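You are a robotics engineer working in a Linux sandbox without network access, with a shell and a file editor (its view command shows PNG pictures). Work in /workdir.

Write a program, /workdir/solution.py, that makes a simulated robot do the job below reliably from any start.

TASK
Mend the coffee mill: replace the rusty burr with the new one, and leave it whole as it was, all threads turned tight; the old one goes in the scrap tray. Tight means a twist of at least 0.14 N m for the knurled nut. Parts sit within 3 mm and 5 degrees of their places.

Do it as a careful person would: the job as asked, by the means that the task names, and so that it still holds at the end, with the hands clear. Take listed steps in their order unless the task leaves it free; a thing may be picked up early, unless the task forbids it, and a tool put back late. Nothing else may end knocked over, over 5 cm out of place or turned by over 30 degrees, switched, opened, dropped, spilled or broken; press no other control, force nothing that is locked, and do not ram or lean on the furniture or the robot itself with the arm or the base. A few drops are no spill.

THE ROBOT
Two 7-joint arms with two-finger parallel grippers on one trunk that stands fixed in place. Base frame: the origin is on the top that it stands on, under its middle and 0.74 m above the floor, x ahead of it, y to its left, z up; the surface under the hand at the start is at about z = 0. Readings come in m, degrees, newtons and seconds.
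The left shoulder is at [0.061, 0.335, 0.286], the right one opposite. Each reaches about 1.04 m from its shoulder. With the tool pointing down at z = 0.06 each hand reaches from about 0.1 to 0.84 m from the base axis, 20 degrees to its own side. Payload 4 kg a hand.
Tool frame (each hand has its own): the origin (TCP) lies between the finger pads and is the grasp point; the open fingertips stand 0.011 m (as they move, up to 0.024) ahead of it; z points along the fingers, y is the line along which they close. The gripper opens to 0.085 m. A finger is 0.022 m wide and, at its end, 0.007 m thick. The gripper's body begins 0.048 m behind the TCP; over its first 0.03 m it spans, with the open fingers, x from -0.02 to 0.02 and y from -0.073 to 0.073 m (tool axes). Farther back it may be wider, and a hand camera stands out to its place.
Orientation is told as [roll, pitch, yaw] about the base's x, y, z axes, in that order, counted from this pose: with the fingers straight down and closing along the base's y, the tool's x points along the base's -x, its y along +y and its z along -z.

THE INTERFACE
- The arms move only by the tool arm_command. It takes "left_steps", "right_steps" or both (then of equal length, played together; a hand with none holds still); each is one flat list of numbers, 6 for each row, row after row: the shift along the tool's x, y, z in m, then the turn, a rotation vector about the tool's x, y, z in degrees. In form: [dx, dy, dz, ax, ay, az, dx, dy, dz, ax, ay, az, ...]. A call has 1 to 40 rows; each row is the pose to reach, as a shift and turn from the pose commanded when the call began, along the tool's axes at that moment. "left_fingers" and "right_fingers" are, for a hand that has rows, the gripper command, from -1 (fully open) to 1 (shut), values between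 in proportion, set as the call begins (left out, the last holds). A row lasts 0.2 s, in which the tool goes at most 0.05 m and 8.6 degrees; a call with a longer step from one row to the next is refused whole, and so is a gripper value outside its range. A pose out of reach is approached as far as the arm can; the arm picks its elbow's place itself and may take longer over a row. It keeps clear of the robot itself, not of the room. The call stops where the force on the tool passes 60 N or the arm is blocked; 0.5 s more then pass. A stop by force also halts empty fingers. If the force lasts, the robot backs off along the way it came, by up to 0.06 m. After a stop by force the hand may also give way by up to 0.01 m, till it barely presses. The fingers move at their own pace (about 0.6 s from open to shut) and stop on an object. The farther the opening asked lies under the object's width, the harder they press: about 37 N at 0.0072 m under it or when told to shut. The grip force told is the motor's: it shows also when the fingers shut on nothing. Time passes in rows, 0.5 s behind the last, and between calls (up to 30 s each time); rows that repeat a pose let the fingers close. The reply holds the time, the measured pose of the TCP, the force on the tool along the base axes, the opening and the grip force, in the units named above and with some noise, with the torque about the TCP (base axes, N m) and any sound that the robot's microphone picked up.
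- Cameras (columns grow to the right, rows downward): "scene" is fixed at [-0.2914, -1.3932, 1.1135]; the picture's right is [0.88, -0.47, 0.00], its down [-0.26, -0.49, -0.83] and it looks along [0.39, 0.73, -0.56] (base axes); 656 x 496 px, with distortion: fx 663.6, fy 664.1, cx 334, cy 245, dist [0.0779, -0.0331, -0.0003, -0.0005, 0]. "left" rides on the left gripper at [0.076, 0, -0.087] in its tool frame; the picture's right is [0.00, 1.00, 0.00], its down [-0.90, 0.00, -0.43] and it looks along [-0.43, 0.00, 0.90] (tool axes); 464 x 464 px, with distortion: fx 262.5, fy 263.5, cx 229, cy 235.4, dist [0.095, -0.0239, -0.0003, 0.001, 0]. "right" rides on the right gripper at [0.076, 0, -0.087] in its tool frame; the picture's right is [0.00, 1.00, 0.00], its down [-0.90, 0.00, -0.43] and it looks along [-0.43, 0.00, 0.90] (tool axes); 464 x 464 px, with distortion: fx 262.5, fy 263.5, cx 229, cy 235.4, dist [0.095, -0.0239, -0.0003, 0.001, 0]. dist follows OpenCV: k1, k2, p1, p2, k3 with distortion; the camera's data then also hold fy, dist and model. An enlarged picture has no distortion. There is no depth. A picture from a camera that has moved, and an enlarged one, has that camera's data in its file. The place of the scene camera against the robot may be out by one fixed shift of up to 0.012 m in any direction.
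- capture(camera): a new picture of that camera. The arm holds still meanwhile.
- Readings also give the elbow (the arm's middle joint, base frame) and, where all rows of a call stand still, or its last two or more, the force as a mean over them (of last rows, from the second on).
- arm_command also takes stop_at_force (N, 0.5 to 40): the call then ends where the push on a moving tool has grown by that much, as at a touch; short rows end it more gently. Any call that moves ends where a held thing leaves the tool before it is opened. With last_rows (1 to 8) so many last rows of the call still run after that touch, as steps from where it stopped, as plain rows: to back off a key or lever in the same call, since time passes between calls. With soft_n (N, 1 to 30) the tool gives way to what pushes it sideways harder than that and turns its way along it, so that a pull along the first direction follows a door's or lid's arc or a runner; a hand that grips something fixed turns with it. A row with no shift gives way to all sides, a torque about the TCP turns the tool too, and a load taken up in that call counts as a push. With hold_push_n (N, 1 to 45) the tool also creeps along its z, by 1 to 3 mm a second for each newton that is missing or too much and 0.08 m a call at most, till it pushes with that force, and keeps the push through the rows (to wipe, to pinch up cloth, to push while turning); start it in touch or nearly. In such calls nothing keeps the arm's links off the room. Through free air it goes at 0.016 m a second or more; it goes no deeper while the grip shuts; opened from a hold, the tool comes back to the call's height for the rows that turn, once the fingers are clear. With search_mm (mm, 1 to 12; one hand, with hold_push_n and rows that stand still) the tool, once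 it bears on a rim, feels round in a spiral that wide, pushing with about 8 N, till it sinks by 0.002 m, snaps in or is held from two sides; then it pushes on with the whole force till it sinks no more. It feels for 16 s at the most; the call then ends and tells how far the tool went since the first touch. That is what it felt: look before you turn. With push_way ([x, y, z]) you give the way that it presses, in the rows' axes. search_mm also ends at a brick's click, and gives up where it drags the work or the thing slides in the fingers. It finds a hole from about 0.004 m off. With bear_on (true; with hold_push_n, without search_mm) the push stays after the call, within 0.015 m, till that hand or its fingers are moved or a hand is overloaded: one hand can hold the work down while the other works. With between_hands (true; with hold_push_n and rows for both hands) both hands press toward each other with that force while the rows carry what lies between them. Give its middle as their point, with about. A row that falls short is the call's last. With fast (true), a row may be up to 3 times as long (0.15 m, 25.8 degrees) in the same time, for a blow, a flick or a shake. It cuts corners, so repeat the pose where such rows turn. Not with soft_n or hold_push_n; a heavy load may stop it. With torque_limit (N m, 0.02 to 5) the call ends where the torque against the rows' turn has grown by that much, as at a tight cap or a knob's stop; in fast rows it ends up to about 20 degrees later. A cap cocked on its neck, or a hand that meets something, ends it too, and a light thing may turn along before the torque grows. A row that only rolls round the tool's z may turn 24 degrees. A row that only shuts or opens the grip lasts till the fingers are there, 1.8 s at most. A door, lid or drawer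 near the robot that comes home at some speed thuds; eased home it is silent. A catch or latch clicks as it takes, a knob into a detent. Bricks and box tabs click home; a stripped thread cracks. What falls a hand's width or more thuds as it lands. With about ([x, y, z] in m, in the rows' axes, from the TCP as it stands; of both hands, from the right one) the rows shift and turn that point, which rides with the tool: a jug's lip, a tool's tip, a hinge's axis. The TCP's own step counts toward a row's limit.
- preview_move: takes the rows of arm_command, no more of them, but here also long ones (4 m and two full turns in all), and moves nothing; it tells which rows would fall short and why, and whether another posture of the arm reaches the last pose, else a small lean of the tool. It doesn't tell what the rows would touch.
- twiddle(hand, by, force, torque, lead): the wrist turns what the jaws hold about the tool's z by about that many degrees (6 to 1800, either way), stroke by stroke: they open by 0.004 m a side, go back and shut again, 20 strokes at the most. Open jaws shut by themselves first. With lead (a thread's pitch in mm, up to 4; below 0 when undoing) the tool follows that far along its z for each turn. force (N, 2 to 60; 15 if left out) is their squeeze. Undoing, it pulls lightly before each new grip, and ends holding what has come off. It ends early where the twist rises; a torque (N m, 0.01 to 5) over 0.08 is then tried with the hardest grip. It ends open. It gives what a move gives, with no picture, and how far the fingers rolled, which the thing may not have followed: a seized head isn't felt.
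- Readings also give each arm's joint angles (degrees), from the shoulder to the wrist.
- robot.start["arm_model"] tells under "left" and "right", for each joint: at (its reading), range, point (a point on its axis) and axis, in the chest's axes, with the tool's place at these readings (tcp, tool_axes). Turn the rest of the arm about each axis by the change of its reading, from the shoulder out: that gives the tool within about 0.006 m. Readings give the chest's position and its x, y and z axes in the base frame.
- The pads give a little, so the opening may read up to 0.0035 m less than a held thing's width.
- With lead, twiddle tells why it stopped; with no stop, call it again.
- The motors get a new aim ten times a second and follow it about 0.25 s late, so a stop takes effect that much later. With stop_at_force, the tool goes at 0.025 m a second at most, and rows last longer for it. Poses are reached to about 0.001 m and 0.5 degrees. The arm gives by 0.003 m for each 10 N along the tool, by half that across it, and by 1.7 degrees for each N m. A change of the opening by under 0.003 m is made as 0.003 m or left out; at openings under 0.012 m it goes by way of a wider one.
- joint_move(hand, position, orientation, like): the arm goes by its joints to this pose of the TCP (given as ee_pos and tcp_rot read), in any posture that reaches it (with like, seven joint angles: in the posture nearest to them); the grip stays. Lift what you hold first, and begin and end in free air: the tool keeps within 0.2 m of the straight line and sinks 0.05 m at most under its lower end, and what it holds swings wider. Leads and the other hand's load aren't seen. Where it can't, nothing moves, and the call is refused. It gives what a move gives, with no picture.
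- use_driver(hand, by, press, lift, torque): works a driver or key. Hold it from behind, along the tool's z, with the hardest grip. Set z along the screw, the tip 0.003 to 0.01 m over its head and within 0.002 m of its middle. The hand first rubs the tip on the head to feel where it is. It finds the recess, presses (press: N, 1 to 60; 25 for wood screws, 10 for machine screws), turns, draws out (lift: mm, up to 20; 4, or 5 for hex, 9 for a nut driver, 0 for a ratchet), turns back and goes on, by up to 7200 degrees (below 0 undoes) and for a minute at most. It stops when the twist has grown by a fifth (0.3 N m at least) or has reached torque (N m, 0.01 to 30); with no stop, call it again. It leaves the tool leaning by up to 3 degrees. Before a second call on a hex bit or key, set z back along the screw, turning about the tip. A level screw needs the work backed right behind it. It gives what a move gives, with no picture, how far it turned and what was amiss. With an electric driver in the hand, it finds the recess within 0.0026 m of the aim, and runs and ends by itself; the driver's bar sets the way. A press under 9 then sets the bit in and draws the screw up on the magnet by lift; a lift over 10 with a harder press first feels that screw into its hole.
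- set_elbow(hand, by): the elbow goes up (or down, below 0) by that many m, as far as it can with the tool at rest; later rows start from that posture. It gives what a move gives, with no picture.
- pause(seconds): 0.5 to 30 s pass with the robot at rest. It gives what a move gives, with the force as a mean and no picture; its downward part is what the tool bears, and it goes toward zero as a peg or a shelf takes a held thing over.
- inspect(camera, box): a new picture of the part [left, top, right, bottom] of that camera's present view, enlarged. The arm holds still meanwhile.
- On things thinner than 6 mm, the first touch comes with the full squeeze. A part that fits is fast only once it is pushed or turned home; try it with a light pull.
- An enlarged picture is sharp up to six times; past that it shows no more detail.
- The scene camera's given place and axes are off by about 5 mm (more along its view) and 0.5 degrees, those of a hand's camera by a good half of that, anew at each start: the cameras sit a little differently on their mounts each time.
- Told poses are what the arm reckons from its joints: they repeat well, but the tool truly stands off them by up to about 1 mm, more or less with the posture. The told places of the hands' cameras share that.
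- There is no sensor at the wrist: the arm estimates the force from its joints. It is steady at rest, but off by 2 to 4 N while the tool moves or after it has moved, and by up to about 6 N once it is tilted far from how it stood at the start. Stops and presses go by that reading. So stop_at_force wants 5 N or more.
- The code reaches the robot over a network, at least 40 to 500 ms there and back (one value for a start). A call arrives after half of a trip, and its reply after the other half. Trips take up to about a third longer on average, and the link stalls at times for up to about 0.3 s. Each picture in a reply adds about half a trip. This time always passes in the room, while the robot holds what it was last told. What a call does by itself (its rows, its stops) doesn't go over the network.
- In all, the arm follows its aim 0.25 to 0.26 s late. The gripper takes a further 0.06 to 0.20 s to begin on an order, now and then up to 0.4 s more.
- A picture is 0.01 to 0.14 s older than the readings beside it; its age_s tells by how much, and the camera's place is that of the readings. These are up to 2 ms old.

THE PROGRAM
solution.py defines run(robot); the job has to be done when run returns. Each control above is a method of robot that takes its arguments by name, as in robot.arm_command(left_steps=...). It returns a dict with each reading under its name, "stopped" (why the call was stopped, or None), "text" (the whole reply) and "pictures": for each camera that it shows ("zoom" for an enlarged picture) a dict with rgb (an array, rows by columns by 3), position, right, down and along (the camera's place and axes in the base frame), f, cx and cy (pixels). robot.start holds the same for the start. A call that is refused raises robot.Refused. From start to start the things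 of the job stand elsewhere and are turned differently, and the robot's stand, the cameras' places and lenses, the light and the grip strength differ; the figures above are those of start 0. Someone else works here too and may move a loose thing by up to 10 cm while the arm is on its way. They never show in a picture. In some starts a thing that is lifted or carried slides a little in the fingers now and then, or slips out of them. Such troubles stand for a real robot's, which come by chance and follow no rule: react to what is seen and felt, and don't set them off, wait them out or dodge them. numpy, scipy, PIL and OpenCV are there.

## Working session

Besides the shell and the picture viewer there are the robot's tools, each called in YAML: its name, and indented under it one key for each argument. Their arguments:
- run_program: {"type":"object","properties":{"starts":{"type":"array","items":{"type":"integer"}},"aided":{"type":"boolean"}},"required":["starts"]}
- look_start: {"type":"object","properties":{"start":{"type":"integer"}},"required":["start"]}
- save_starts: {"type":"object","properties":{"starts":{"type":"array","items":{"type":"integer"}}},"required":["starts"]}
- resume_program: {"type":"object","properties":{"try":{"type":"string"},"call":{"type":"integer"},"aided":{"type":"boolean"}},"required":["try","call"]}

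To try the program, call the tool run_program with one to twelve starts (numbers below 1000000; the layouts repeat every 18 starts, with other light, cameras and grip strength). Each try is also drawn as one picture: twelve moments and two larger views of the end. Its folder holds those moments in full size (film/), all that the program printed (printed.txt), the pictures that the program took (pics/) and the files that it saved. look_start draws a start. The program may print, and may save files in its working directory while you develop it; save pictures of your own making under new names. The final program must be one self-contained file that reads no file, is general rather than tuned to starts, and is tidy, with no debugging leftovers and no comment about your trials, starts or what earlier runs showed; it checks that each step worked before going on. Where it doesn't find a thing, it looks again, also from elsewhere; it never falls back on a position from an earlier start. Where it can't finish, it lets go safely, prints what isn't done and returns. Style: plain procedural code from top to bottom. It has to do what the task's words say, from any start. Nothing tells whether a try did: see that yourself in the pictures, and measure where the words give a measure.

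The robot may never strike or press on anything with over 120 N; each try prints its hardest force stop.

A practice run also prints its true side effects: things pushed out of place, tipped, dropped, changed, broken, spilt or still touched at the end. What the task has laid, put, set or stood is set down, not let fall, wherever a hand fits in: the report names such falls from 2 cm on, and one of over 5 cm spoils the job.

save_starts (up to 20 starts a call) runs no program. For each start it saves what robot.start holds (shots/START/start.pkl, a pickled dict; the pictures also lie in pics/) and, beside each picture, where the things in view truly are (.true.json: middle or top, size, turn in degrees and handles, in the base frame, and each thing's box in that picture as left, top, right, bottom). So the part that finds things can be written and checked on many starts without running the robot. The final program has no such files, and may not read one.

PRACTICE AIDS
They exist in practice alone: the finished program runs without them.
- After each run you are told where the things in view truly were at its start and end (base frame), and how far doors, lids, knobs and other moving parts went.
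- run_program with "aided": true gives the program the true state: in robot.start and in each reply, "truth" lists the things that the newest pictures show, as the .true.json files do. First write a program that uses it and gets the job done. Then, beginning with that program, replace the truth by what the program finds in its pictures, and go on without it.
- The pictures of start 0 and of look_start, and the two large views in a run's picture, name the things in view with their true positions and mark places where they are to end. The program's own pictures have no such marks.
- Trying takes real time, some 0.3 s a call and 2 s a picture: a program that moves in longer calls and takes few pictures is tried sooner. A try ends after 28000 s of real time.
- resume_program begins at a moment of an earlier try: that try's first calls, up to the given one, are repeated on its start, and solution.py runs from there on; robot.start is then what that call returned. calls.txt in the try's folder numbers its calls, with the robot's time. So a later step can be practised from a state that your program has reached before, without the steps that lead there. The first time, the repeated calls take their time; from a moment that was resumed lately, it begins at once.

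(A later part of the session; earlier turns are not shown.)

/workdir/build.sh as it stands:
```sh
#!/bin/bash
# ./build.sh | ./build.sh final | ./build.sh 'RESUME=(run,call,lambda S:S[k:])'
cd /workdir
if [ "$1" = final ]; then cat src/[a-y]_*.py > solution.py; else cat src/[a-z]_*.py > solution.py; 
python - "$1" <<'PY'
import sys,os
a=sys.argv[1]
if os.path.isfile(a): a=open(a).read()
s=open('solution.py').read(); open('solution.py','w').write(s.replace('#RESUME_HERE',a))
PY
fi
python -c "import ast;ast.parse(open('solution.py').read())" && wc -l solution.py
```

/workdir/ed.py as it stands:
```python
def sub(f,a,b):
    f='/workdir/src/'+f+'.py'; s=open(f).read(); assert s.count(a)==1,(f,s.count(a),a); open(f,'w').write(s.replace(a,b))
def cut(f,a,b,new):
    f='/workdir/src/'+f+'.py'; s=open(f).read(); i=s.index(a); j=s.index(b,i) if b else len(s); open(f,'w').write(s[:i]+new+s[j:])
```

```bash
cd /workdir; cat src/f_look.py
```

```text
# ---------------------------------------------------------------- looking

SURVEY = ((30, 0.33, 0.50, 10), (18, 0.60, 0.48, 35), (-25, 0.55, 0.48, 30), (-75, 0.42, 0.48, 20))
ON_THE_LEVEL = (0.02, 0.02, 1e-4, 0.02, 0.02, 10)
FOUND, SURE, PLAIN = 0.42, 0.5, 0.62        # shares of a shape's edges that show in a picture


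def survey_pose(hand, bearing, reach, z, lean):
    """The bearing is told for the right arm, from its shoulder; the left arm mirrors it."""
    bearing *= 1 if hand == "right" else -1
    return at(SHOULDER[hand] + reach * heading(bearing), z), tool_axes(bearing + 180, lean * heading(bearing - 90))


def snapshot(job, hand):
    return view_of(job.robot.capture(camera=hand)["pictures"][hand], job.eyes[hand].mount)


def close_up(job, hand, shape, thing, margin):
    """An enlarged picture of a shape at a pose, and of a margin (m) around it."""
    eye, tool = job.eyes[hand], pose(job, hand)
    points = placed(shape, joined(inverse(tool), thing))[:, :3]
    spots, size = pixels(eye, points), len(eye.rgb) - 1
    low, high = np.clip(spots.min(0), 0, size), np.clip(spots.max(0), 0, size)
    half = (high - low).max() / 2 + margin * eye.focal[0] / np.linalg.norm(points.mean(0) - eye.position)
    half = int(np.clip(half, size / 11, size / 2))
    x, y = (int(value) for value in np.clip((low + high) / 2, half, size - half))
    return view_of(job.robot.inspect(camera=hand, box=[x - half, y - half, x + half, y + half])["pictures"]["zoom"], eye.mount)


def in_sight(job, hand, shape, thing):
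    """Those edges of a shape at a pose that neither the fingers nor the held part hide from the hand's camera."""
    eye, half = job.eyes[hand], job.reply[hand + "_opening"] / 2
    finger = np.array([(x, y, z) for x in (-0.012, 0.012) for y, z in
                       ((half, FINGERTIP), (half + 0.009, FINGERTIP), (half, -0.05), (half + 0.05, -0.05))])
    blocks = [finger, finger * (1, -1, 1)]
    if job.held:
        blocks.append(placed(job.kinds[job.held].hull, inverse(job.grip))[:, :3])
    spots = pixels(eye, placed(shape, joined(inverse(pose(job, hand)), thing))[:, :3])
    return shape[np.all([spatial.Delaunay(pixels(eye, block)).find_simplex(spots) < 0 for block in blocks], 0)]


def closer_look(job, hand, name, guess):
    """The pose of a thing that stands within a centimetre of a guess, and the share of its edges that show."""
    shape, kind = shape_of(job, name), job.kinds[name]
    view, fits = close_up(job, hand, shape, guess, 0.012), [(guess, 0.0)]
    for start in [guess] + (matches(view, shape, kind.symmetry, guess[0], 0.01, 0.0008, 2) if is_upright(job, name) else []):
        edges = in_sight(job, hand, shape, start)
        if len(edges) > len(shape) / 4:
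            fits.append(fitted([view], edges, start, ON_THE_LEVEL, (0.002, 0.001)))
    thing, share = max(fits, key=lambda fit: fit[1])
    return turned_least(job, name, kind, (at(thing[0], guess[0][2]), thing[1])), share


def sight(job, hand, name, enough=FOUND):
    """Look for a thing from where the hand is: first at its last known place, then all around that."""
    last = job.things[name]
    thing, share = closer_look(job, hand, name, last)
    if share < PLAIN and name not in job.mounted and is_upright(job, name):
        for guess in matches(snapshot(job, hand), shape_of(job, name), job.kinds[name].symmetry, last[0], 0.14, 0.002, 4):
            if share < PLAIN and is_vacant(job, name, guess[0]):
                thing, share = max((thing, share), closer_look(job, hand, name, guess), key=lambda fit: fit[1])
    if share > enough:
        note_pose(job, name, thing)
    return share > enough


def find(job, name):
    """See a thing with the hand at work, from other sides if need be. Returns whether it stood where it was thought to."""
    hand, before = job.hand, job.things[name]
    steady = name not in job.mounted or find(job, "mill")
    if not sight(job, hand, name):
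        steady = False
        for tool in viewpoints(job, hand, job.things[name][0]):
            travel(job, hand, *tool, height=LOOK_Z)
            if sight(job, hand, name):
                break
        else:
            raise Lost(name)
    after = job.things[name]
    return steady and apart(before[0], after[0]) < 0.012 and abs(wrapped(yaw_of(after) - yaw_of(before))) < 12


def height_of(job, name, guess):
    """The height of the foot of a thing that stands on the mill's axis."""
    shape = KINDS[name].edges
    view = close_up(job, job.hand, shape, guess, 0.012)
    fits = [fitted([view], shape, raised(guess, shift), (5e-5, 5e-5, 0.02, 0.02, 0.02, 1), (0.002, 0.001))
            for shift in (-0.008, -0.004, 0, 0.004, 0.008)]
    return max(fits, key=lambda fit: fit[1])[0][0][2]


def calibrate(job, hand):
    """Fit the mill's pose together with the camera's mount to views from several sides. Returns whether that worked."""
    shape, views = shape_of(job, "mill"), []
    tools = viewpoints(job, hand, job.things["mill"][0])
    for tool in tools:
        travel(job, hand, *tool, height=LOOK_Z if views else TRAVEL_Z)
        views.append(snapshot(job, hand))
        job.overviews.append(views[-1])
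        if len(views) == 1:
            mill = matches(views[0], shape, 90, job.things["mill"][0], 0.14, 0.003, 1)[0]
        views.append(close_up(job, hand, shape, mill, 0.008))
    if not views:
        return False
    mill, share = fitted(views, shape, mill, ON_THE_LEVEL, (0.008, 0.004, 0.002, 0.001), [0.003] * 3 + [0.4] * 3)
    if share > FOUND:
        note_pose(job, "mill", turned_least(job, "mill", MILL, (at(mill[0], 0), mill[1])))
    if share > SURE:
        job.eyes[hand].mount = views[0].mount
        job.calibrated.add(hand)
    return share > SURE


def take_turn(job, hand):
    """Make this the hand at work: the other one goes aside, and this one's camera gets calibrated."""
    if job.hand not in (None, hand):
        travel(job, job.hand, *survey_pose(job.hand, *SURVEY[-1]))
    job.hand = hand
    for _ in range(2):
        if hand not in job.calibrated:
            calibrate(job, hand)


def best_hand(job, places):
    """The hand that has these places most at arm's length; the one at work is preferred."""
    return min(HANDS, key=lambda hand: max(abs(apart(place, SHOULDER[hand]) - 0.48) for place in places)
               - 0.2 * (hand == job.hand))


def likely_places(views, name):
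    """Where the mill (brass amid copper), the tray (red) or the new burr (thin, standing alone) may be, best first."""
    cell, scores = 0.005, []
    cells = level_grid(CHART_MIDDLE, CHART_REACH, cell, 0)
    distance = np.hypot(*np.mgrid[-23:24, -23:24]) * cell

    def seen(view, mask, z, shift=0.0):
        return sampled(mask * past_the_fingers(view), pixels(view, cells + z * UP + shift))

    def spread(chart, inner, outer):
        band = ((distance >= inner) & (distance <= outer)).astype(np.float32)
        return cv2.filter2D(chart, -1, band / band.sum())

    for view in views:
        bare, (greenness, redness) = bare_table(view), tints(view)
        red = np.clip(4 * redness - 1, 0, 1)
        if name == "mill":
            brass = np.clip((2 * greenness + redness - 0.35) / 0.3, 0, 1) * ((redness > -0.05) & (redness < 0.42))
            scores.append(spread(seen(view, red, 0.172), 0.02, 0.046) * spread(seen(view, brass, 0.207), 0, 0.012))
        elif name == "tray":
            scores.append(spread(seen(view, red, 0.028), 0, 0.05) * spread(seen(view, bare, 0.02), 0.085, 0.11))
        else:
            away = cells - at(view.position, 0)
            away /= np.linalg.norm(away, axis=-1, keepdims=True) + 1e-9
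            around = [(z, sign * gap * np.cross(away, UP)) for z, gap in ((0, 0.04), (0.04, 0.036), (0.08, 0.028))
                      for sign in (-1, 1)] + [(0.085, 0.026 * away), (0, -0.04 * away)]
            scores.append(np.mean([seen(view, 1 - bare, z) for z in (0.01, 0.03, 0.05, 0.07)], 0)
                          * np.mean([seen(view, bare, z, shift) for z, shift in around], 0) ** 2)
    score = blurred(np.sort(scores, 0)[-3:].mean(0), 1.0)
    peaks = (score == ndimage.maximum_filter(score, 15)) & (score > 0.005)
    places = cells[peaks][np.argsort(-score[peaks])]
    return [place for place in places if min(apart(place, SHOULDER[hand]) for hand in HANDS) < 0.92]


def survey(job, sway):
    """Pictures of the whole table from both hands, which end aside."""
    views = [snapshot(job, hand) for hand in HANDS]
    for bearing, reach, z, lean in SURVEY:
        for hand in HANDS:
            travel(job, hand, *survey_pose(hand, bearing + sway, reach, z, lean))
            views.append(snapshot(job, hand))
    return views


def identify(job, name, place):
    """Go and see whether a thing is at a likely place."""
    job.things[name] = upright(place, 0)
    take_turn(job, best_hand(job, [place]))
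    if name == "mill":
        seen = job.hand in job.calibrated
    else:
        tools = viewpoints(job, job.hand, place)
        if tools:
            travel(job, job.hand, *tools[0])
            job.overviews.append(snapshot(job, job.hand))
        seen = bool(tools) and sight(job, job.hand, name, SURE)
    if not seen:
        del job.things[name]
    return seen


def find_things(job):
    """Find the mill, the new burr and the tray, and chart what else stands on the table."""
    for sway in (0, -12):
        views = survey(job, sway)
        job.overviews += views
        guesses = {name: likely_places(views, name)[:count] for name, count in (("mill", 3), ("new burr", 10), ("tray", 5))}
        job.hand = best_hand(job, [CHART_MIDDLE] + [places[0] for places in guesses.values() if places])
        for name, places in guesses.items():
            if name not in job.things and not any(identify(job, name, place) for place in places):
                break
            if name == "mill":
                note_parts(job)
        else:
            return chart_room(job)
    raise Unfinished(f"the {name} was not found")


def note_parts(job):
    """See which way the crank points, and keep the poses of the parts on the mill."""
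    mill, arm, view = job.things["mill"], CRANK.edges[-32:], snapshot(job, job.hand)
    crank = matches(view, arm, 360, at(mill[0], CRANK.seat), 0, 0.0015, 1)[0]
    crank = fitted([view], arm, crank, ON_THE_LEVEL, (0.002, 0.0015))[0]
    job.crank_turn = yaw_of(crank) - yaw_of(mill)
    job.things.update({name: seat_of(job, name) for name in job.mounted})
```

```bash
cd /workdir; cat src/g_steps.py
```

```text
# ---------------------------------------------------------------- taking and placing

FINGER_PLAY = 0.018


def set_fingers(job, gap):
    play(job, job.hand, [pose(job, job.hand)], gap=gap)


def squeeze(job, name):
    """Grip as hard as the fingers can. Returns whether they then read the part's width."""
    set_fingers(job, 0.0)
    return abs(opening(job) - job.kinds[name].width) < 0.003


def rise(job, height, step=0.02, **options):
    return move(job, job.hand, *raised(pose(job, job.hand), height), step=step, **options)


def lower(job, tool, step=0.005):
    """Gently down to a pose, unless the hand is held up twice at one height. Returns the height that is left."""
    for _ in range(TRIES):
        before = pose(job, job.hand)[0][2]
        if not move(job, job.hand, *tool, step=step, stop_at_force=8) or before - pose(job, job.hand)[0][2] < 0.002:
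            break
    return pose(job, job.hand)[0][2] - tool[0][2]


def reach_for(job, name):
    """Bring the open fingers round a part, looking on the way. Returns False if it has moved or they are held up."""
    hand = job.hand
    travel(job, hand, *above(hand, joined(job.things[name], job.grip)))
    job.glance = snapshot(job, hand)
    if not find(job, name):
        return False
    move(job, hand, *backed(joined(job.things[name], job.grip), 0.08), gap=job.kinds[name].width + FINGER_PLAY, rest=1)
    if is_upright(job, name) and not find(job, name):
        return False
    tool = joined(job.things[name], job.grip)
    move(job, hand, *backed(tool, 0.045))
    return lower(job, tool) < 0.003


def draw_back(job, width):
    """Open the fingers round a part so wide, and draw them off it."""
    set_fingers(job, width + FINGER_PLAY)
    move(job, job.hand, *backed(pose(job, job.hand), 0.075), step=0.02)


def grasp(job, name, targets=None):
    """Close the fingers on a part where it stands, so that it can go to one of the targets."""
    for _ in range(TRIES):
        margin, hand, job.grip = best_grip(job, name, targets)
        if margin < -0.015:
            raise Unfinished(f"no hand can get at the {name}")
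        take_turn(job, hand)
        if reach_for(job, name):
            if squeeze(job, name):
                job.held = name
                return
            draw_back(job, max(opening(job), job.kinds[name].width))
            if not is_upright(job, name):
                raise Lost(name)
    raise Unfinished(f"the {name} could not be gripped")


def hold_fit(view, kind, grip):
    """The pose of a held part against where it should be, and the share of its edges found; it may have slid."""
    slack = (0.003, 0.003, 0.003, 3, 3, 3 if kind.symmetry else 0.01)
    starts = [upright(side * grip[1][:, 0] - drop * UP, 0) for drop in (0, 0.003, 0.006, 0.01) for side in (0, -0.003, 0.003)]
    fits = [fitted([view], kind.edges, start, slack, (0.002, 0.0012, 0.0008)) for start in starts]
    return max(fits, key=lambda fit: fit[1] - 10 * length(fit[0][0]))


def check_hold(job):
    """See how the part sits in the fingers now. Returns whether it is still held about as it was taken."""
    if not is_upright(job, job.held):
        return True
    kind, expected = job.kinds[job.held], held_pose(job)
    view = seen_from(expected, close_up(job, job.hand, kind.edges, expected, 0.008))
    thing, share = hold_fit(view, kind, job.grip)
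    if share > FOUND and (length(thing[0]) > 0.0025 or tilt_of(thing) > 4):
        job.grip = joined(inverse(thing), job.grip)
    return share > FOUND


def lift(job):
    """Draw the held part straight up into free air, and farther if it has slid down in the fingers."""
    place = job.things[job.held][0]
    rise(job, clear_height(place), step=0.01)
    job.mounted.discard(job.held)
    job.done.discard(job.held)
    sag = 0.02 if not check_hold(job) else place[2] + clear_height(place) - held_pose(job)[0][2]
    if sag > 0.003:
        rise(job, sag)


def carry(job, thing):
    """Bring the held part to a pose."""
    place, axes = joined(thing, job.grip)
    goal = place, eased(job.hand, place, axes)
    way = low_way(job, goal)
    if way:
        check_arrival(job, job.hand, place, play(job, job.hand, way))
    else:
        travel(job, job.hand, *goal)


def release(job, height):
    """Let go of the held part, whose foot is at that height."""
    name, thing = job.held, held_pose(job)
    job.things[name], job.held = upright(at(thing[0], height), yaw_of(thing)), None
    draw_back(job, job.kinds[name].width)


def set_down(job, target):
    """Stand the held part at a pose below the hand, and see that it stands. Returns False if something is in the way."""
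    name = job.held
    check_hold(job)
    move(job, job.hand, *joined(raised(target, 0.015), job.grip), step=0.02)
    if lower(job, joined(raised(target, -0.003), job.grip), step=0.003) > 0.014:
        rise(job, CARRY_HEIGHT)
        return False
    release(job, target[0][2])
    find(job, name)
    return True


def park(job):
    """Stand the held part on the bare table near the mill."""
    for _ in range(TRIES):
        margin, target = best_of(job, *parking_places(job, job.held, job.things["mill"][0]))
        if margin < -0.005:
            break
        carry(job, raised(target, CARRY_HEIGHT))
        if set_down(job, target):
            return
        job.bare &= apart(CHART, target[0]) > 0.05
    raise Unfinished(f"there is no free place for the {job.held}")


def take_off(job, name):
    """Take a part from where it is and stand it aside."""
    if name == "nut" and name in job.mounted:
        undo_nut(job)
    else:
        grasp(job, name)
    lift(job)
    park(job)


def slide_home(job, tool):
    """Lower the held part to a tool pose, feeling round wherever it catches."""
    for _ in range(3):
        if lower(job, raised(tool, -0.001), step=0.004) < 0.003:
            break
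        here = pose(job, job.hand)
        play(job, job.hand, [here] * 3, hold_push_n=8, search_mm=3, push_way=(-here[1][2]).tolist())
        tool = at(pose(job, job.hand)[0], tool[0][2]), tool[1]


def put_on(job, symmetry, home):
    """Set the held part on the mill, with its foot at the height home. Returns whether that worked;
    a part that is held askew or does not go on is stood on the table, to be taken anew."""
    name, kind, misses = job.held, KINDS[job.held], 0
    for _ in range(TRIES):
        carry(job, raised(best_of(job, turns_of(seat_of(job, name), symmetry))[1], SPINDLE_TOP + 0.045 - kind.seat))
        if not find(job, "mill"):
            continue
        if misses > 1 or not (check_hold(job) or check_hold(job)):
            break
        seat = best_of(job, turns_of(seat_of(job, name), symmetry))[1]
        if name == "crank":
            seat = spun(seat, wrapped(yaw_of(job.things["new burr"]) - yaw_of(seat), 90))
        tool = joined((at(seat[0], home), seat[1]), job.grip)
        move(job, job.hand, *raised(tool, SPINDLE_TOP + 0.006 - home), step=0.02, rest=1)
        slide_home(job, tool)
        check_hold(job)
        if held_pose(job)[0][2] < home + 0.003:
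            job.mounted.add(name)
            return True
        rise(job, clear_height(held_pose(job)[0]), step=0.01)
        misses += 1
    park(job)
    return False


# ---------------------------------------------------------------- the nut

STROKE, ROLL_STEP = 220, 13
NUT_GRIP = 0.002 + FINGERTIP


def roll(job, angle, wait=0, **options):
    """Turn the hand about its own axis alone; an angle above 0 is counterclockwise from above."""
    tool = pose(job, job.hand)
    angles = np.linspace(0, angle, int(abs(angle) / ROLL_STEP) + 2)[1:]
    return play(job, job.hand, [tool] * wait + [spun(tool, -part) for part in angles], **options)


def take_nut(job, turn):
    """Grip the nut on the spindle anew, with the wrist turned from its middle."""
    roll(job, 180 + turn - wrist_turn(job.hand, *pose(job, job.hand)), wait=3, gap=NUT.width + 0.012)
    axis = at(job.things["mill"][0], NUT.seat + THREAD_PITCH * np.clip(job.nut_turns, 0, THREAD_TURNS) + NUT_GRIP)
    move(job, job.hand, axis, tool_axes(azimuth(job.hand, axis) + 180 + turn))
    if not squeeze(job, "nut"):
        raise Lost("nut")


def stroke(job, angle, **options):
    """One stroke on the nut; an angle above 0 undoes it. Counts the turns that the nut is from its seat."""
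    take_nut(job, -angle / 2)
    before = wrist_turn(job.hand, *pose(job, job.hand))
    stopped = roll(job, angle, **options)
    job.nut_turns += (wrist_turn(job.hand, *pose(job, job.hand)) - before) / 360
    return stopped


def mean_twist(job):
    """Turn the nut on in small steps; once it is home the pads slide round it. Returns the mean twist that takes."""
    take_nut(job, 30)
    twists = []
    for _ in range(20):
        roll(job, -3)
        twists.append(job.reply[job.hand + "_wrist_torque"][2])
    return np.mean(twists)


def undo_nut(job):
    """Unscrew the nut; ends holding it just clear of the spindle."""
    grasp(job, "nut")
    for spare in (0.4, 1.6, 2.8, 4.0):
        job.held = None
        while job.nut_turns < THREAD_TURNS + spare:
            if stroke(job, STROKE):
                raise Unfinished("the nut does not turn")
        job.held, job.things["nut"], start = "nut", held_pose(job), pose(job, job.hand)
        rise(job, 0.007, step=0.002, rest=2)
        pull = -job.reply[job.hand + "_contact_force"][2]
        check_hold(job)
        if pull < 7 and held_pose(job)[0][2] > SPINDLE_TOP - 0.001:
            return
        lower(job, start, step=0.002)
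    raise Unfinished("the nut does not come off")


def do_up_nut(job):
    """Screw the nut down its thread and tight. Returns the twist that it took."""
    job.held, job.nut_turns = None, min(job.nut_turns, THREAD_TURNS)
    for _ in range(24):
        if job.nut_turns > THREAD_TURNS - 1.5:
            stopped = stroke(job, -STROKE, hold_push_n=5)
        else:
            stopped = stroke(job, -STROKE, **({"torque_limit": 0.2} if job.nut_turns < 1.5 else {}))
        if (stopped or job.nut_turns < 0) and mean_twist(job) > TIGHT:
            twist = mean_twist(job)
            if twist > TIGHT + 0.03:
                job.nut_turns, job.things["nut"] = 0.0, seat_of(job, "nut")
                draw_back(job, NUT.width)
                return twist
    raise Unfinished("the nut did not get tight")
```

```bash
cd /workdir; cat src/h_fallen.py src/k_job.py src/z_dev.py
```

```text
# ---------------------------------------------------------------- parts that have fallen

def strange_places(job, name, views):
    """Places at which the table was bare before and is covered in all the views that should show it."""
    bare, seen = np.zeros((2,) + CHART.shape[:2], bool)
    for view in views:
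        spots = pixels(view, CHART + 0.005 * UP)
        bare |= sampled(bare_table(view), spots) > 0.5
        seen |= (sampled(past_the_fingers(view), spots) > 0.5) & ~hidden(job, view, {name})
    patches = blurred((seen & ~bare & (table_room(job, {name}) > 0.005)).astype(np.float32), 1.5)
    return list(CHART[(patches == ndimage.maximum_filter(patches, 9)) & (patches > 0.17)])


def views_of(job, place, radius):
    """Plain and enlarged pictures of a place, from two sides if a hand can get there."""
    preferred = best_hand(job, [place])
    take_turn(job, max(HANDS, key=lambda hand: min(len(viewpoints(job, hand, place)), 2) + 0.5 * (hand == preferred)))
    set_fingers(job, FULL_OPENING)
    plain, enlarged = [], []
    for tool in viewpoints(job, job.hand, place)[:2] or [pose(job, job.hand)]:
        travel(job, job.hand, *tool, height=LOOK_Z)
        plain.append(snapshot(job, job.hand))
        enlarged.append(close_up(job, job.hand, ring(radius, 0.01, 12), upright(place, 0), 0.0))
    return plain, enlarged


def best_rest(job, name, views, place):
    """The share of edges found, the kind and the pose of whichever rest of a part best fits the views around a place."""
    fits = [(0.0, None, None)]
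    for kind in [KINDS[name]] + RESTS[name]:
        for view in views:
            for start in matches(view, kind.edges, kind.symmetry, place, 0.04 + kind.middle, 0.0015, 2):
                thing, share = fitted(views, kind.edges, start, ON_THE_LEVEL, (0.003, 0.0015, 0.001))
                if share > FOUND and is_vacant(job, name, thing[0]):
                    fits.append((share, kind, upright(at(thing[0], place[2]), yaw_of(thing))))
    return max(fits, key=lambda fit: fit[0])


def is_on_spindle(job, name):
    """Look whether a lost part sits on the spindle, at whatever height, and keep its pose if so."""
    kind, fits = KINDS[name], []
    middle = at(job.things["mill"][0], kind.seat + kind.columns[0][3] / 2)
    plain, views = views_of(job, middle, kind.radius + kind.middle + 0.02)
    find(job, "mill")
    axis = job.things["mill"][0]
    for z in np.linspace(kind.seat, min(kind.entry, kind.seat + 0.012), 4):
        start = matches(views[0], kind.edges, kind.symmetry, at(axis, z), 0.002, 0.001, 1)[0]
        fits.append(fitted(views, kind.edges, start, (0.001, 0.001, 0.01, 0.02, 0.02, 10), (0.003, 0.0015, 0.001)))
    thing, share = max(fits, key=lambda fit: fit[1])
    if share > SURE:
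        job.kinds[name], job.things[name], job.glance = kind, turned_least(job, name, kind, thing), plain[0]
        job.mounted.add(name)
    return share > SURE


def empty_hopper(job, name):
    """Tip the hopper low over the table, so that a part in its bowl rolls out, and stand it aside."""
    if "crank" in job.mounted:
        take_off(job, "crank")
    grasp(job, "hopper")
    lift(job)
    places, cost = parking_places(job, "hopper", job.things["mill"][0])
    tipping = ORIGIN, turned((105, 0, 0))
    room = ease(job, job.hand, joined(joined(raised(places, 0.048), job.grip), tipping), 0, {"hopper"})
    carry(job, raised(best_of(job, places, cost - 2 * room)[1], 0.048))
    tool = pose(job, job.hand)
    move(job, job.hand, *joined(tool, tipping), rest=4)
    move(job, job.hand, *tool)
    job.hopper_emptied = True
    note_loss(job, name, tool[0])
    park(job)


def search(job, name):
    """Find a lost part and how it lies: on the mill, in the tray, or wherever the table is newly covered."""
    near, mill = job.things[name][0], job.things["mill"][0]
    if apart(near, mill) < 0.2 and is_on_spindle(job, name):
        return
    ledges = [raised(job.things["tray"], TRAY_FLOOR)[0]] + [at(mill, PLATE)] * ("hopper" not in job.mounted)
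    in_bowl = name in ("nut", "crank") and apart(near, job.things["hopper"][0]) < 0.15 and not job.hopper_emptied
    size = max(kind.radius for kind in RESTS[name])
    views, visited, fits, surveyed, place = [], [], [], False, near
    while place is not None and len(visited) < 14:
        plain, enlarged = views_of(job, place, size + 0.045)
        views += plain
        visited.append(place)
        fits.append((*best_rest(job, name, enlarged, place), plain[0]))
        share, kind, thing, glance = max(fits, key=lambda fit: fit[0])
        if share > (SURE if len(visited) < 4 else FOUND):
            job.kinds[name], job.things[name], job.glance = kind, turned_least(job, name, kind, thing), glance
            return
        if in_bowl and len(visited) == 3:
            return empty_hopper(job, name)
        while True:
            places = [place for place in strange_places(job, name, views) + ledges
                      if min(length(place - other) for other in visited) > 0.025
                      and any(viewpoints(job, hand, place) for hand in HANDS)]
            if places or surveyed:
                break
            views, surveyed = views + survey(job, 0), True
        place = min(places, key=lambda place: apart(place, near), default=None)
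    if not is_on_spindle(job, name):
        raise Unfinished(f"the {name} is nowhere to be seen")


def make_room(job, name):
    """Stand aside those parts that keep the hands from a fallen one."""
    for other in ("hopper", "crank", "new burr", "nut"):
        in_the_way = other != name and other not in job.mounted and apart(job.things[other][0], job.things[name][0]) < 0.13
        if in_the_way and is_upright(job, other) and best_grip(job, name)[0] < -0.005:
            take_off(job, other)


def find_again(job, name):
    search(job, name)
    if job.kinds[name] is not LOST:
        make_room(job, name)


def lay_handy(job, name):
    """Take a fallen part out of a tight corner, and lay it down as it lay where there is room to turn it over."""
    kind = job.kinds[name]
    grasp(job, name)
    lift(job)
    places, cost = parking_places(job, name, job.things[name][0])
    room = np.min([ease_with(job, job.hand, name, (ends[0][:, None], ends[1][:, None]), kind.grips)
                   for ends in (places, joined(places, kind.righted))], 0).max(-1)
    margin, target = best_of(job, places, cost - 2 * room)
    if margin < -0.005:
        raise Unfinished(f"there is no room to turn the {name} over")
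    carry(job, raised(target, CARRY_HEIGHT))
    lower(job, joined(target, job.grip))


def turn_over(job, name):
    """Take a fallen part, turn it toward the upright, and let it settle on a free place."""
    kind, found = job.kinds[name], job.things[name]
    if not kind.symmetry:
        job.things[name] = max((spun(found, spin) for spin in SPINS),
                               key=lambda thing: ease_with(job, job.hand, name, thing, kind.grips).max())
    places, cost = parking_places(job, name, found[0])
    targets = joined(places, kind.righted)
    if best_grip(job, name, targets)[0] < 0:
        lay_handy(job, name)
    else:
        grasp(job, name, targets)
        lift(job)
        target = best_of(job, targets, cost)[1]
        carry(job, raised(target, CARRY_HEIGHT))
        tool = joined(target, job.grip)
        lower(job, raised(tool, max(0.002 - fingertips_low(tool, kind.width + FINGER_PLAY), 0)))
    release(job, 0.0)
    note_loss(job, name, job.things[name][0])


# ---------------------------------------------------------------- the job

CRANK_PLAY = 1.5        # the nut takes the crank along by about so many degrees as it gets tight


def tray_places(job):
    """Poses for the rusty burr in the middle of the tray."""
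    places, axes = turns_of(raised(job.things["tray"], TRAY_FLOOR), 0)
    return places - job.kinds["rusty burr"].middle * axes[..., 0], axes


def is_in_tray(job):
    return np.all(np.abs(joined(inverse(job.things["tray"]), job.things["rusty burr"])[0]) < (0.055, 0.047, 0.01))


def scrap_rusty_burr(job):
    """Set the rusty burr down in the tray; one that has fallen in is set down anew if the fingers can get at it."""
    if not is_in_tray(job) or best_grip(job, "rusty burr")[0] > -0.005:
        grasp(job, "rusty burr", tray_places(job))
        lift(job)
        for _ in range(TRIES):
            carry(job, raised(best_of(job, tray_places(job))[1], CARRY_HEIGHT))
            if find(job, "tray") and set_down(job, best_of(job, tray_places(job))[1]):
                break
        else:
            raise Unfinished("the rusty burr does not go into the tray")
    if is_in_tray(job):
        job.done.add("rusty burr")


def is_seated(job, name):
    """Look whether a part sits in its place on the mill."""
    find(job, name)
    thing = job.things[name]
    return apart(thing[0], job.things["mill"][0]) < 0.003 and height_of(job, name, thing) < KINDS[name].seat + 0.003


def point_crank(job):
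    """Turn the crank, and the burr with it, to where it pointed before."""
    for _ in range(3):
        error = wrapped(yaw_of(seat_of(job, "crank")) + CRANK_PLAY - yaw_of(job.things["crank"]))
        if abs(error) < 1.5:
            break
        grasp(job, "crank", turns_of(seat_of(job, "crank"), 360))
        roll(job, error)
        release(job, CRANK.seat)
        find(job, "crank")


def put_back(job, name):
    """One try at bringing a part into its place on the mill."""
    symmetry = 90 if name == "new burr" else 360
    if name == "crank" and name not in job.mounted:
        take_turn(job, best_hand(job, [job.things["mill"][0]]))
        travel(job, job.hand, *viewpoints(job, job.hand, job.things["mill"][0])[0], height=LOOK_Z)
        find(job, "new burr")
    grasp(job, name, turns_of(seat_of(job, name), symmetry))
    lift(job)
    if put_on(job, symmetry, KINDS[name].seat):
        release(job, KINDS[name].seat)
        if is_seated(job, name):
            if name == "crank":
                point_crank(job)
            job.done.add(name)


def put_back_nut(job):
    """One try at setting the nut on its thread and turning it tight."""
    grasp(job, "nut", turns_of(seat_of(job, "nut"), 0))
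    if "nut" not in job.mounted or job.nut_turns >= THREAD_TURNS:
        lift(job)
        if not put_on(job, 0, NUT.seat + THREAD_PITCH * THREAD_TURNS):
            return
        job.nut_turns = THREAD_TURNS
    job.twist = do_up_nut(job)
    job.done.add("nut")


def check_mill(job):
    """See that the nut is down and that the hopper has stayed in its place."""
    for name in ("nut", "hopper"):
        if not any(is_seated(job, name) for _ in range(3)):
            raise Unfinished(f"the {name} does not sit in its place")
    job.done.add("mill")


def steps_left(job):
    """What is still to do, in order: the words for each step, its function, and the part that this takes."""
    parts = ("new burr", "hopper", "crank", "nut")
    steps = [("find the things", find_things)] * (job.gaps is None)
    steps += [(f"find the {name} again", find_again, name) for name in ("rusty burr", *parts) if job.kinds[name] is LOST]
    steps += [(f"stand the {name} up", turn_over, name) for name in parts if any(job.kinds[name] is rest for rest in RESTS[name])]
    if "rusty burr" in job.mounted:
        steps += [(f"take off the {name}", take_off, name) for name in parts[::-1] if name in job.mounted]
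    ends = [("rusty burr", "put the rusty burr in the scrap tray", scrap_rusty_burr)]
    ends += [(name, f"put on the {name}", put_back, name) for name in parts[:-1]]
    ends += [("nut", "put on the nut and turn it tight", put_back_nut), ("mill", "check the mill", check_mill)]
    return steps + [step for name, *step in ends if name not in job.done]


def new_job(robot):
    job = SimpleNamespace(robot=robot, reply=robot.start, hand=None, held=None, grip=None, gaps=None, things={},
                          kinds=dict(KINDS), mounted={"nut", "crank", "hopper", "rusty burr"}, done=set(),
                          nut_turns=0.0, hopper_emptied=False, calibrated=set(), eyes={}, overviews=[])
    for hand in HANDS:
        job.eyes[hand] = seen_from(pose(job, hand), view_of(robot.start["pictures"][hand], np.zeros(6)))
    return job


def do_step(job, step, *arguments):
    """Do a step; a part that gets lost on the way is noted, to be found again first."""
    try:
        step(job, *arguments)
    except Lost as loss:
        name = str(loss)
        if job.held or name not in RESTS:
            raise Unfinished(f"the {name} is not to be seen") from loss
        print(f"The {name} has slipped away; looking for it.")
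        note_loss(job, name, job.things[name][0])
        job.hopper_emptied = False
        draw_back(job, opening(job))


def stand_back(job):
    travel(job, job.hand, *survey_pose(job.hand, *SURVEY[-1]))


def let_go(job):
    """Set down whatever the hand holds, and take the hand away."""
    try:
        if job.held and job.held not in job.mounted:
            park(job)
        if job.hand:
            job.held = None
            draw_back(job, opening(job))
            stand_back(job)
    except (Unfinished, Lost, job.robot.Refused) as trouble:
        print(f"The hand stays where it is: {trouble}.")


def run(robot):
    job, begun = new_job(robot), Counter()
    try:
        while steps_left(job):
            words, *step = steps_left(job)[0]
            begun[words] += 1
            if begun[words] > 2 * TRIES:
                raise Unfinished(f"all tries to {words} have failed")
            do_step(job, *step)
        stand_back(job)
        print(f"The mill is mended; its nut took a twist of {job.twist:.2f} N m.")
    except (Unfinished, robot.Refused) as trouble:
        print(f"Stopped: {trouble}. Not done: {'; '.join(step[0] for step in steps_left(job)) or 'take the hand away'}.")
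        let_go(job)


# ---------------------------------------------------------------- dev
import pickle, traceback, time, sys
INJECT=0; SEED=0
DEV=SimpleNamespace(depth=0,truth={},job=None,log=[],last=None,tag='',calls=0,states=0,rng=None,first=None)
def trace(*a):
    with open('trace.txt','a') as f: print('  '*DEV.depth+' '.join(str(x) for x in a),file=f)
TN={'mill':'coffee mill','nut':'knurled nut','crank':'mill crank','hopper':'copper hopper','rusty burr':'rusty burr','new burr':'new burr','tray':'handmill scrap'}
def fmt(x):
    if isinstance(x,tuple) and len(x)==2 and isinstance(x[1],np.ndarray) and x[1].shape==(3,3):
        if x[1][2,2]<0:
            y,l=yaw_and_lean(x[1]); return f"T({x[0][0]*1e3:.1f},{x[0][1]*1e3:.1f},{x[0][2]*1e3:.1f} y{y:.0f} l{np.linalg.norm(l):.1f})"
        return f"P({x[0][0]*1e3:.1f},{x[0][1]*1e3:.1f},{x[0][2]*1e3:.1f} y{yaw_of(x):.1f} t{tilt_of(x):.1f})"
    if isinstance(x,(tuple,list)): return '['+' '.join(fmt(y) for y in x)+']'
    if isinstance(x,np.ndarray): return str(np.round(x,3).tolist()) if x.size<8 else 'arr'
    if isinstance(x,(float,np.floating)): return f"{x:.4f}"
    if isinstance(x,SimpleNamespace): return ''
    return str(x)[:110]
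def tru(name):
    t=DEV.truth.get(TN.get(name))
    if not t: return ''
    c=t.get('centre',t.get('top')); return f" | true {c[0]*1e3:.0f},{c[1]*1e3:.0f} z{t.get('foot_top_z')} y{t.get('yaw')} t{t.get('tilt')}"
def state(job):
    h=job.hand
    if not h: return f" t={job.reply['t']}"
    r=job.reply
    return f" t={r['t']} {h[0]} {fmt(pose(job,h))} F{r[h+'_contact_force']} o{r[h+'_opening']} g{r[h+'_finger_force']} el{r[h+'_elbow'][2]:.2f}"
def wrap(name,head=False,st=True,truth=False):
    f=globals()[name]
    def g(*a,**k):
        if head: trace('>',name,fmt(a[1:])); DEV.depth+=1
        if name in('closer_look','height_of','check_hold','calibrate'): DEV.tag=(name,)+tuple(x for x in a[1:] if isinstance(x,str))
        try: r=f(*a,**k)
        except Exception as e:
            if not isinstance(e,Unfinished) and not hasattr(e,'shown'): e.shown=1; trace(traceback.format_exc())
            trace('!',name,repr(e)); raise
        finally:
            if head: DEV.depth-=1
        job=DEV.job
        nm=[x for x in a[1:] if isinstance(x,str) and x in TN]+[job.held or ('mill' if name=='calibrate' else 'nut')]
        trace('<' if head else '.',name,'' if head else fmt(a[1:]),'->',fmt(r),state(job) if st else '',tru(nm[0]) if truth else '')
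        return r
    g.__name__=name; globals()[name]=g
for n in ('find_things','take_off','scrap_rusty_burr','put_back','put_back_nut','check_mill','grasp','put_on','park','identify','do_up_nut','undo_nut'): wrap(n,True)
for n in ('lower','stroke','mean_twist','release','travel'): wrap(n)
for n in ('closer_look','height_of','calibrate','check_hold'): wrap(n,st=False,truth=True)
_hold_fit=hold_fit
def hold_fit(*a):
    r=_hold_fit(*a); trace('  hold',fmt(r)); return r
wrap("carry")
_fitted=fitted
def fitted(views,shape,thing,slack,windows,mount_slack=None):
    r=_fitted(views,shape,thing,slack,windows,mount_slack)
    if DEV.tag and DEV.tag[0] in('calibrate',): trace('  fit',fmt(r),np.round(rotvec_of(r[0][1]),1),np.round(views[0].mount*[1e3,1e3,1e3,1,1,1],1) if mount_slack else '')
    return r
_play=play
def play(job,hand,path,gap=None,**o):
    if INJECT and job.held and not o and gap is None and len(path)>3 and sys._getframe(1).f_code.co_name in('carry','move') and not any(f.name in('undo_nut','set_down','empty_hopper','turn_over','put_on') and (f.name!='put_on' or sys._getframe(1).f_code.co_name!='carry') for f in traceback.extract_stack()):
        if not DEV.rng: DEV.rng=np.random.default_rng(int(abs(job.robot.start['left_ee_pos'][0])*1e4)+SEED)
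        for k,t in enumerate(path[:-1]):
            if length(joined(t,inverse(job.grip))[0]-job.things[job.held][0])>0.025 and DEV.rng.random()<INJECT*(2 if job.held in('nut','crank','new burr') else 0.5):
                if k: _play(job,hand,path[:k])
                name=job.held; job.held=None
                _play(job,hand,path[k:k+2],gap=job.kinds[name].width+0.012); job.held=name; job.things[name]=held_pose(job); job.held=None
                job.reply=job.robot.pause(seconds=1); print('INJECTED',end=''); raise Lost(name)
    r=_play(job,hand,path,gap,**o)
    if r: trace('  stop:',r[:150])
    return r
class Spy:
    def __init__(s,robot): s.r=robot; s.start=robot.start; s.Refused=robot.Refused
    def __getattr__(s,n):
        def call(**k):
            DEV.calls+=1; r=getattr(s.r,n)(**k)
            for key in r:
                if 'sound' in key or 'heard' in key: trace('  SOUND',key,r[key])
            if r.get('pictures'):
                T={t['name']:t for t in r.get('truth',[])}; DEV.truth.update(T); job=DEV.job; h=k['camera']
                p=dict(list(r['pictures'].values())[0]); p['rgb']=cv2.imencode('.png',np.asarray(p['rgb'],np.uint8))[1]
                DEV.log.append(dict(n=len(DEV.log),call=n,tag=DEV.tag,hand=h,pic=p,pose=pose(job,h),opening=job.reply[h+'_opening'],mount=job.eyes[h].mount.copy(),truth={a:b for a,b in T.items() if a in TN.values()},things=dict(job.things),held=job.held,grip=job.grip,mounted=set(job.mounted),t=job.reply['t']))
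                trace(f'  #{len(DEV.log)-1}',n)
            return r
        return call
_pose=pose
def pose(job,hand):
    DEV.job=job; return _pose(job,hand)
def kind_no(n,k): return 'lost' if k is LOST else 'up' if k is KINDS[n] else [x is k for x in RESTS[n]].index(True)
def save_state(job,label):
    d={k:v for k,v in vars(job).items() if k not in('robot','reply','overviews','kinds','glance')}
    d['rests']={n:kind_no(n,k) for n,k in job.kinds.items() if k is not KINDS[n]}
    pickle.dump(d,open(f'state_{DEV.calls}.pkl','wb')); trace('STATE',DEV.calls,label)
_do_step=do_step
def do_step(job,step,*a):
    save_state(job,(step.__name__,a))
    if DEV.first: f,DEV.first=DEV.first,None; return _do_step(job,f)
    if UNTIL and UNTIL(job): raise SystemExit
    return _do_step(job,step,*a)
_note_loss=note_loss
def note_loss(job,name,place):
    trace('SLIP',name,fmt(job.things[name]),state(job),job.reply['stopped']); DEV.truth.pop(TN[name],None)
    print('  from',np.round(place*1e3).astype(int),'call',DEV.calls); _note_loss(job,name,place)
_squeeze=squeeze
def squeeze(job,name):
    r=_squeeze(job,name); (r or trace('  squeeze failed',opening(job))); DEV.gript=job.reply['t']; return r
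DEV.gript=0
_search=search
def search(job,name):
    DEV.tag=('search',name)
    try: _search(job,name)
    finally:
        print('  search',name,kind_no(name,job.kinds[name]),np.round(job.things[name][0]*1e3).astype(int),tru(name))
_best_rest=best_rest
def best_rest(*a):
    r=_best_rest(*a); trace('best_rest',fmt(a[3]),'->',fmt(r[0]),fmt(r[2])); return r
for n in ('is_on_spindle','turn_over','lay_handy','empty_hopper','strange_places'): wrap(n,n!='strange_places')
import os
RESUME=None; UNTIL=None
#RESUME_HERE
if RESUME:
    def new_job(robot):
        job=SimpleNamespace(**{'done':set(),'hopper_emptied':False,'twist':0,**pickle.load(open(f'/workdir/{RESUME[0]}/state_{RESUME[1]}.pkl','rb'))},robot=robot,reply=robot.start,overviews=[],kinds=dict(KINDS))
        job.kinds.update({n:LOST if i=='lost' else RESTS[n][i] for n,i in getattr(job,'rests',{}).items()})
        DEV.calls=RESUME[1]; DEV.job=job; DEV.first=RESUME[2] if RESUME[2:] else None
        if 'left_ee_pos' not in job.reply: DEV.calls+=1; job.reply=robot.r.pause(seconds=0.5)
        job.glance=snapshot(job,job.hand) if job.hand else None
        return job
_run=run
def run(robot):
    t0=time.process_time()
    try: _run(Spy(robot))
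    except SystemExit: pass
    finally:
        pickle.dump(DEV.log,open('log.pkl','wb')); trace('cpu',time.process_time()-t0)
```

```bash
cd /workdir; python - <<'E'
from ed import *
sub('g_steps','if margin < -0.015:','if margin < -0.025:')
E
grep STATE runs/040_start26/trace.txt; ./build.sh 'RESUME=("runs/040_start26",247); UNTIL=lambda job: "rusty burr" in job.done'
```

```text
STATE 0 ('find_things', ())
STATE 114 ('take_off', ('nut',))
STATE 182 ('take_off', ('crank',))
STATE 205 ('take_off', ('hopper',))
STATE 228 ('scrap_rusty_burr', ())
STATE 247 ('find_again', ('rusty burr',))
1755 solution.py
```

resume_program:
  try: "runs/040_start26"
  call: 247
  aided: true

```text
start 26: the program ran to its end; ended at 492 s after 65 calls; force stops 0; side effects: none; picture: runs/041_start26/film.png
truly, at the start (base frame, m): coffee mill middle [0.183, -0.076, 0.103], turned -143.0 degrees; grounds drawer middle [0.172, -0.062, 0.044], turned -143.0 degrees; new burr middle [0.067, 0.101, 0.041], turned 81.0 degrees; copper hopper middle [0.183, -0.076, 0.144], turned -143.0 degrees; mill crank middle [0.148, -0.102, 0.201], turned -143.0 degrees; knurled nut middle [0.183, -0.076, 0.205], turned -143.0 degrees; rusty burr middle [0.183, -0.076, 0.154], turned -143.0 degrees; handmill scrap top [0.74, -0.08, 0.004], turned -10.0 degrees; leaflet middle [0.42, -0.152, 0.133], turned -82.0 degrees; stoneware weight middle [0.295, 0.303, 0.013], turned -90.0 degrees
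truly, at the end (base frame, m): coffee mill middle [0.183, -0.076, 0.103], turned -143.0 degrees; grounds drawer middle [0.172, -0.062, 0.044], turned -143.0 degrees; new burr middle [0.067, 0.101, 0.041], turned 81.0 degrees; copper hopper middle [0.309, 0.179, 0.031], turned -139.0 degrees; mill crank middle [0.209, -0.281, 0.019], turned -160.0 degrees; knurled nut middle [0.228, 0.099, 0.009], turned 127.0 degrees; rusty burr middle [0.74, -0.079, 0.018], turned -1.0 degrees; handmill scrap top [0.74, -0.08, 0.004], turned -10.0 degrees; scrap tray middle [0.74, -0.08, 0.014], turned -10.0 degrees; leaflet middle [0.437, -0.155, 0.133], turned -85.0 degrees; orange t-shirt middle [0.707, 0.281, 0.036], its own corners (two of the hem, then the upper outer ends) [[0.786, 0.286, 0.005], [0.714, 0.278, 0.005], [0.657, 0.379, 0.005], [0.762, 0.204, 0.005]], the middle of its top edge [0.622, 0.304, 0.009], 20% lying open; enamel basin middle [0.71, 0.29, 0.04], turned 90.0 degrees
  search rusty burr 0 [301  15   0]  | true 300,16 z[-0.02, 0.048] y-1.0 t100
```

```bash
cd /workdir; python - <<'E'
from ed import *
sub('k_job','''    except (Unfinished, robot.Refused) as trouble:
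        print(f"Stopped''','''    except Exception as trouble:
        print(f"Stopped''')
sub('k_job','''    except (Unfinished, Lost, job.robot.Refused) as trouble:''','''    except Exception as trouble:''')
E
cp -r src my/src_v5; ./build.sh 'INJECT=0.016; SEED=7'
```

```text
1755 solution.py
```

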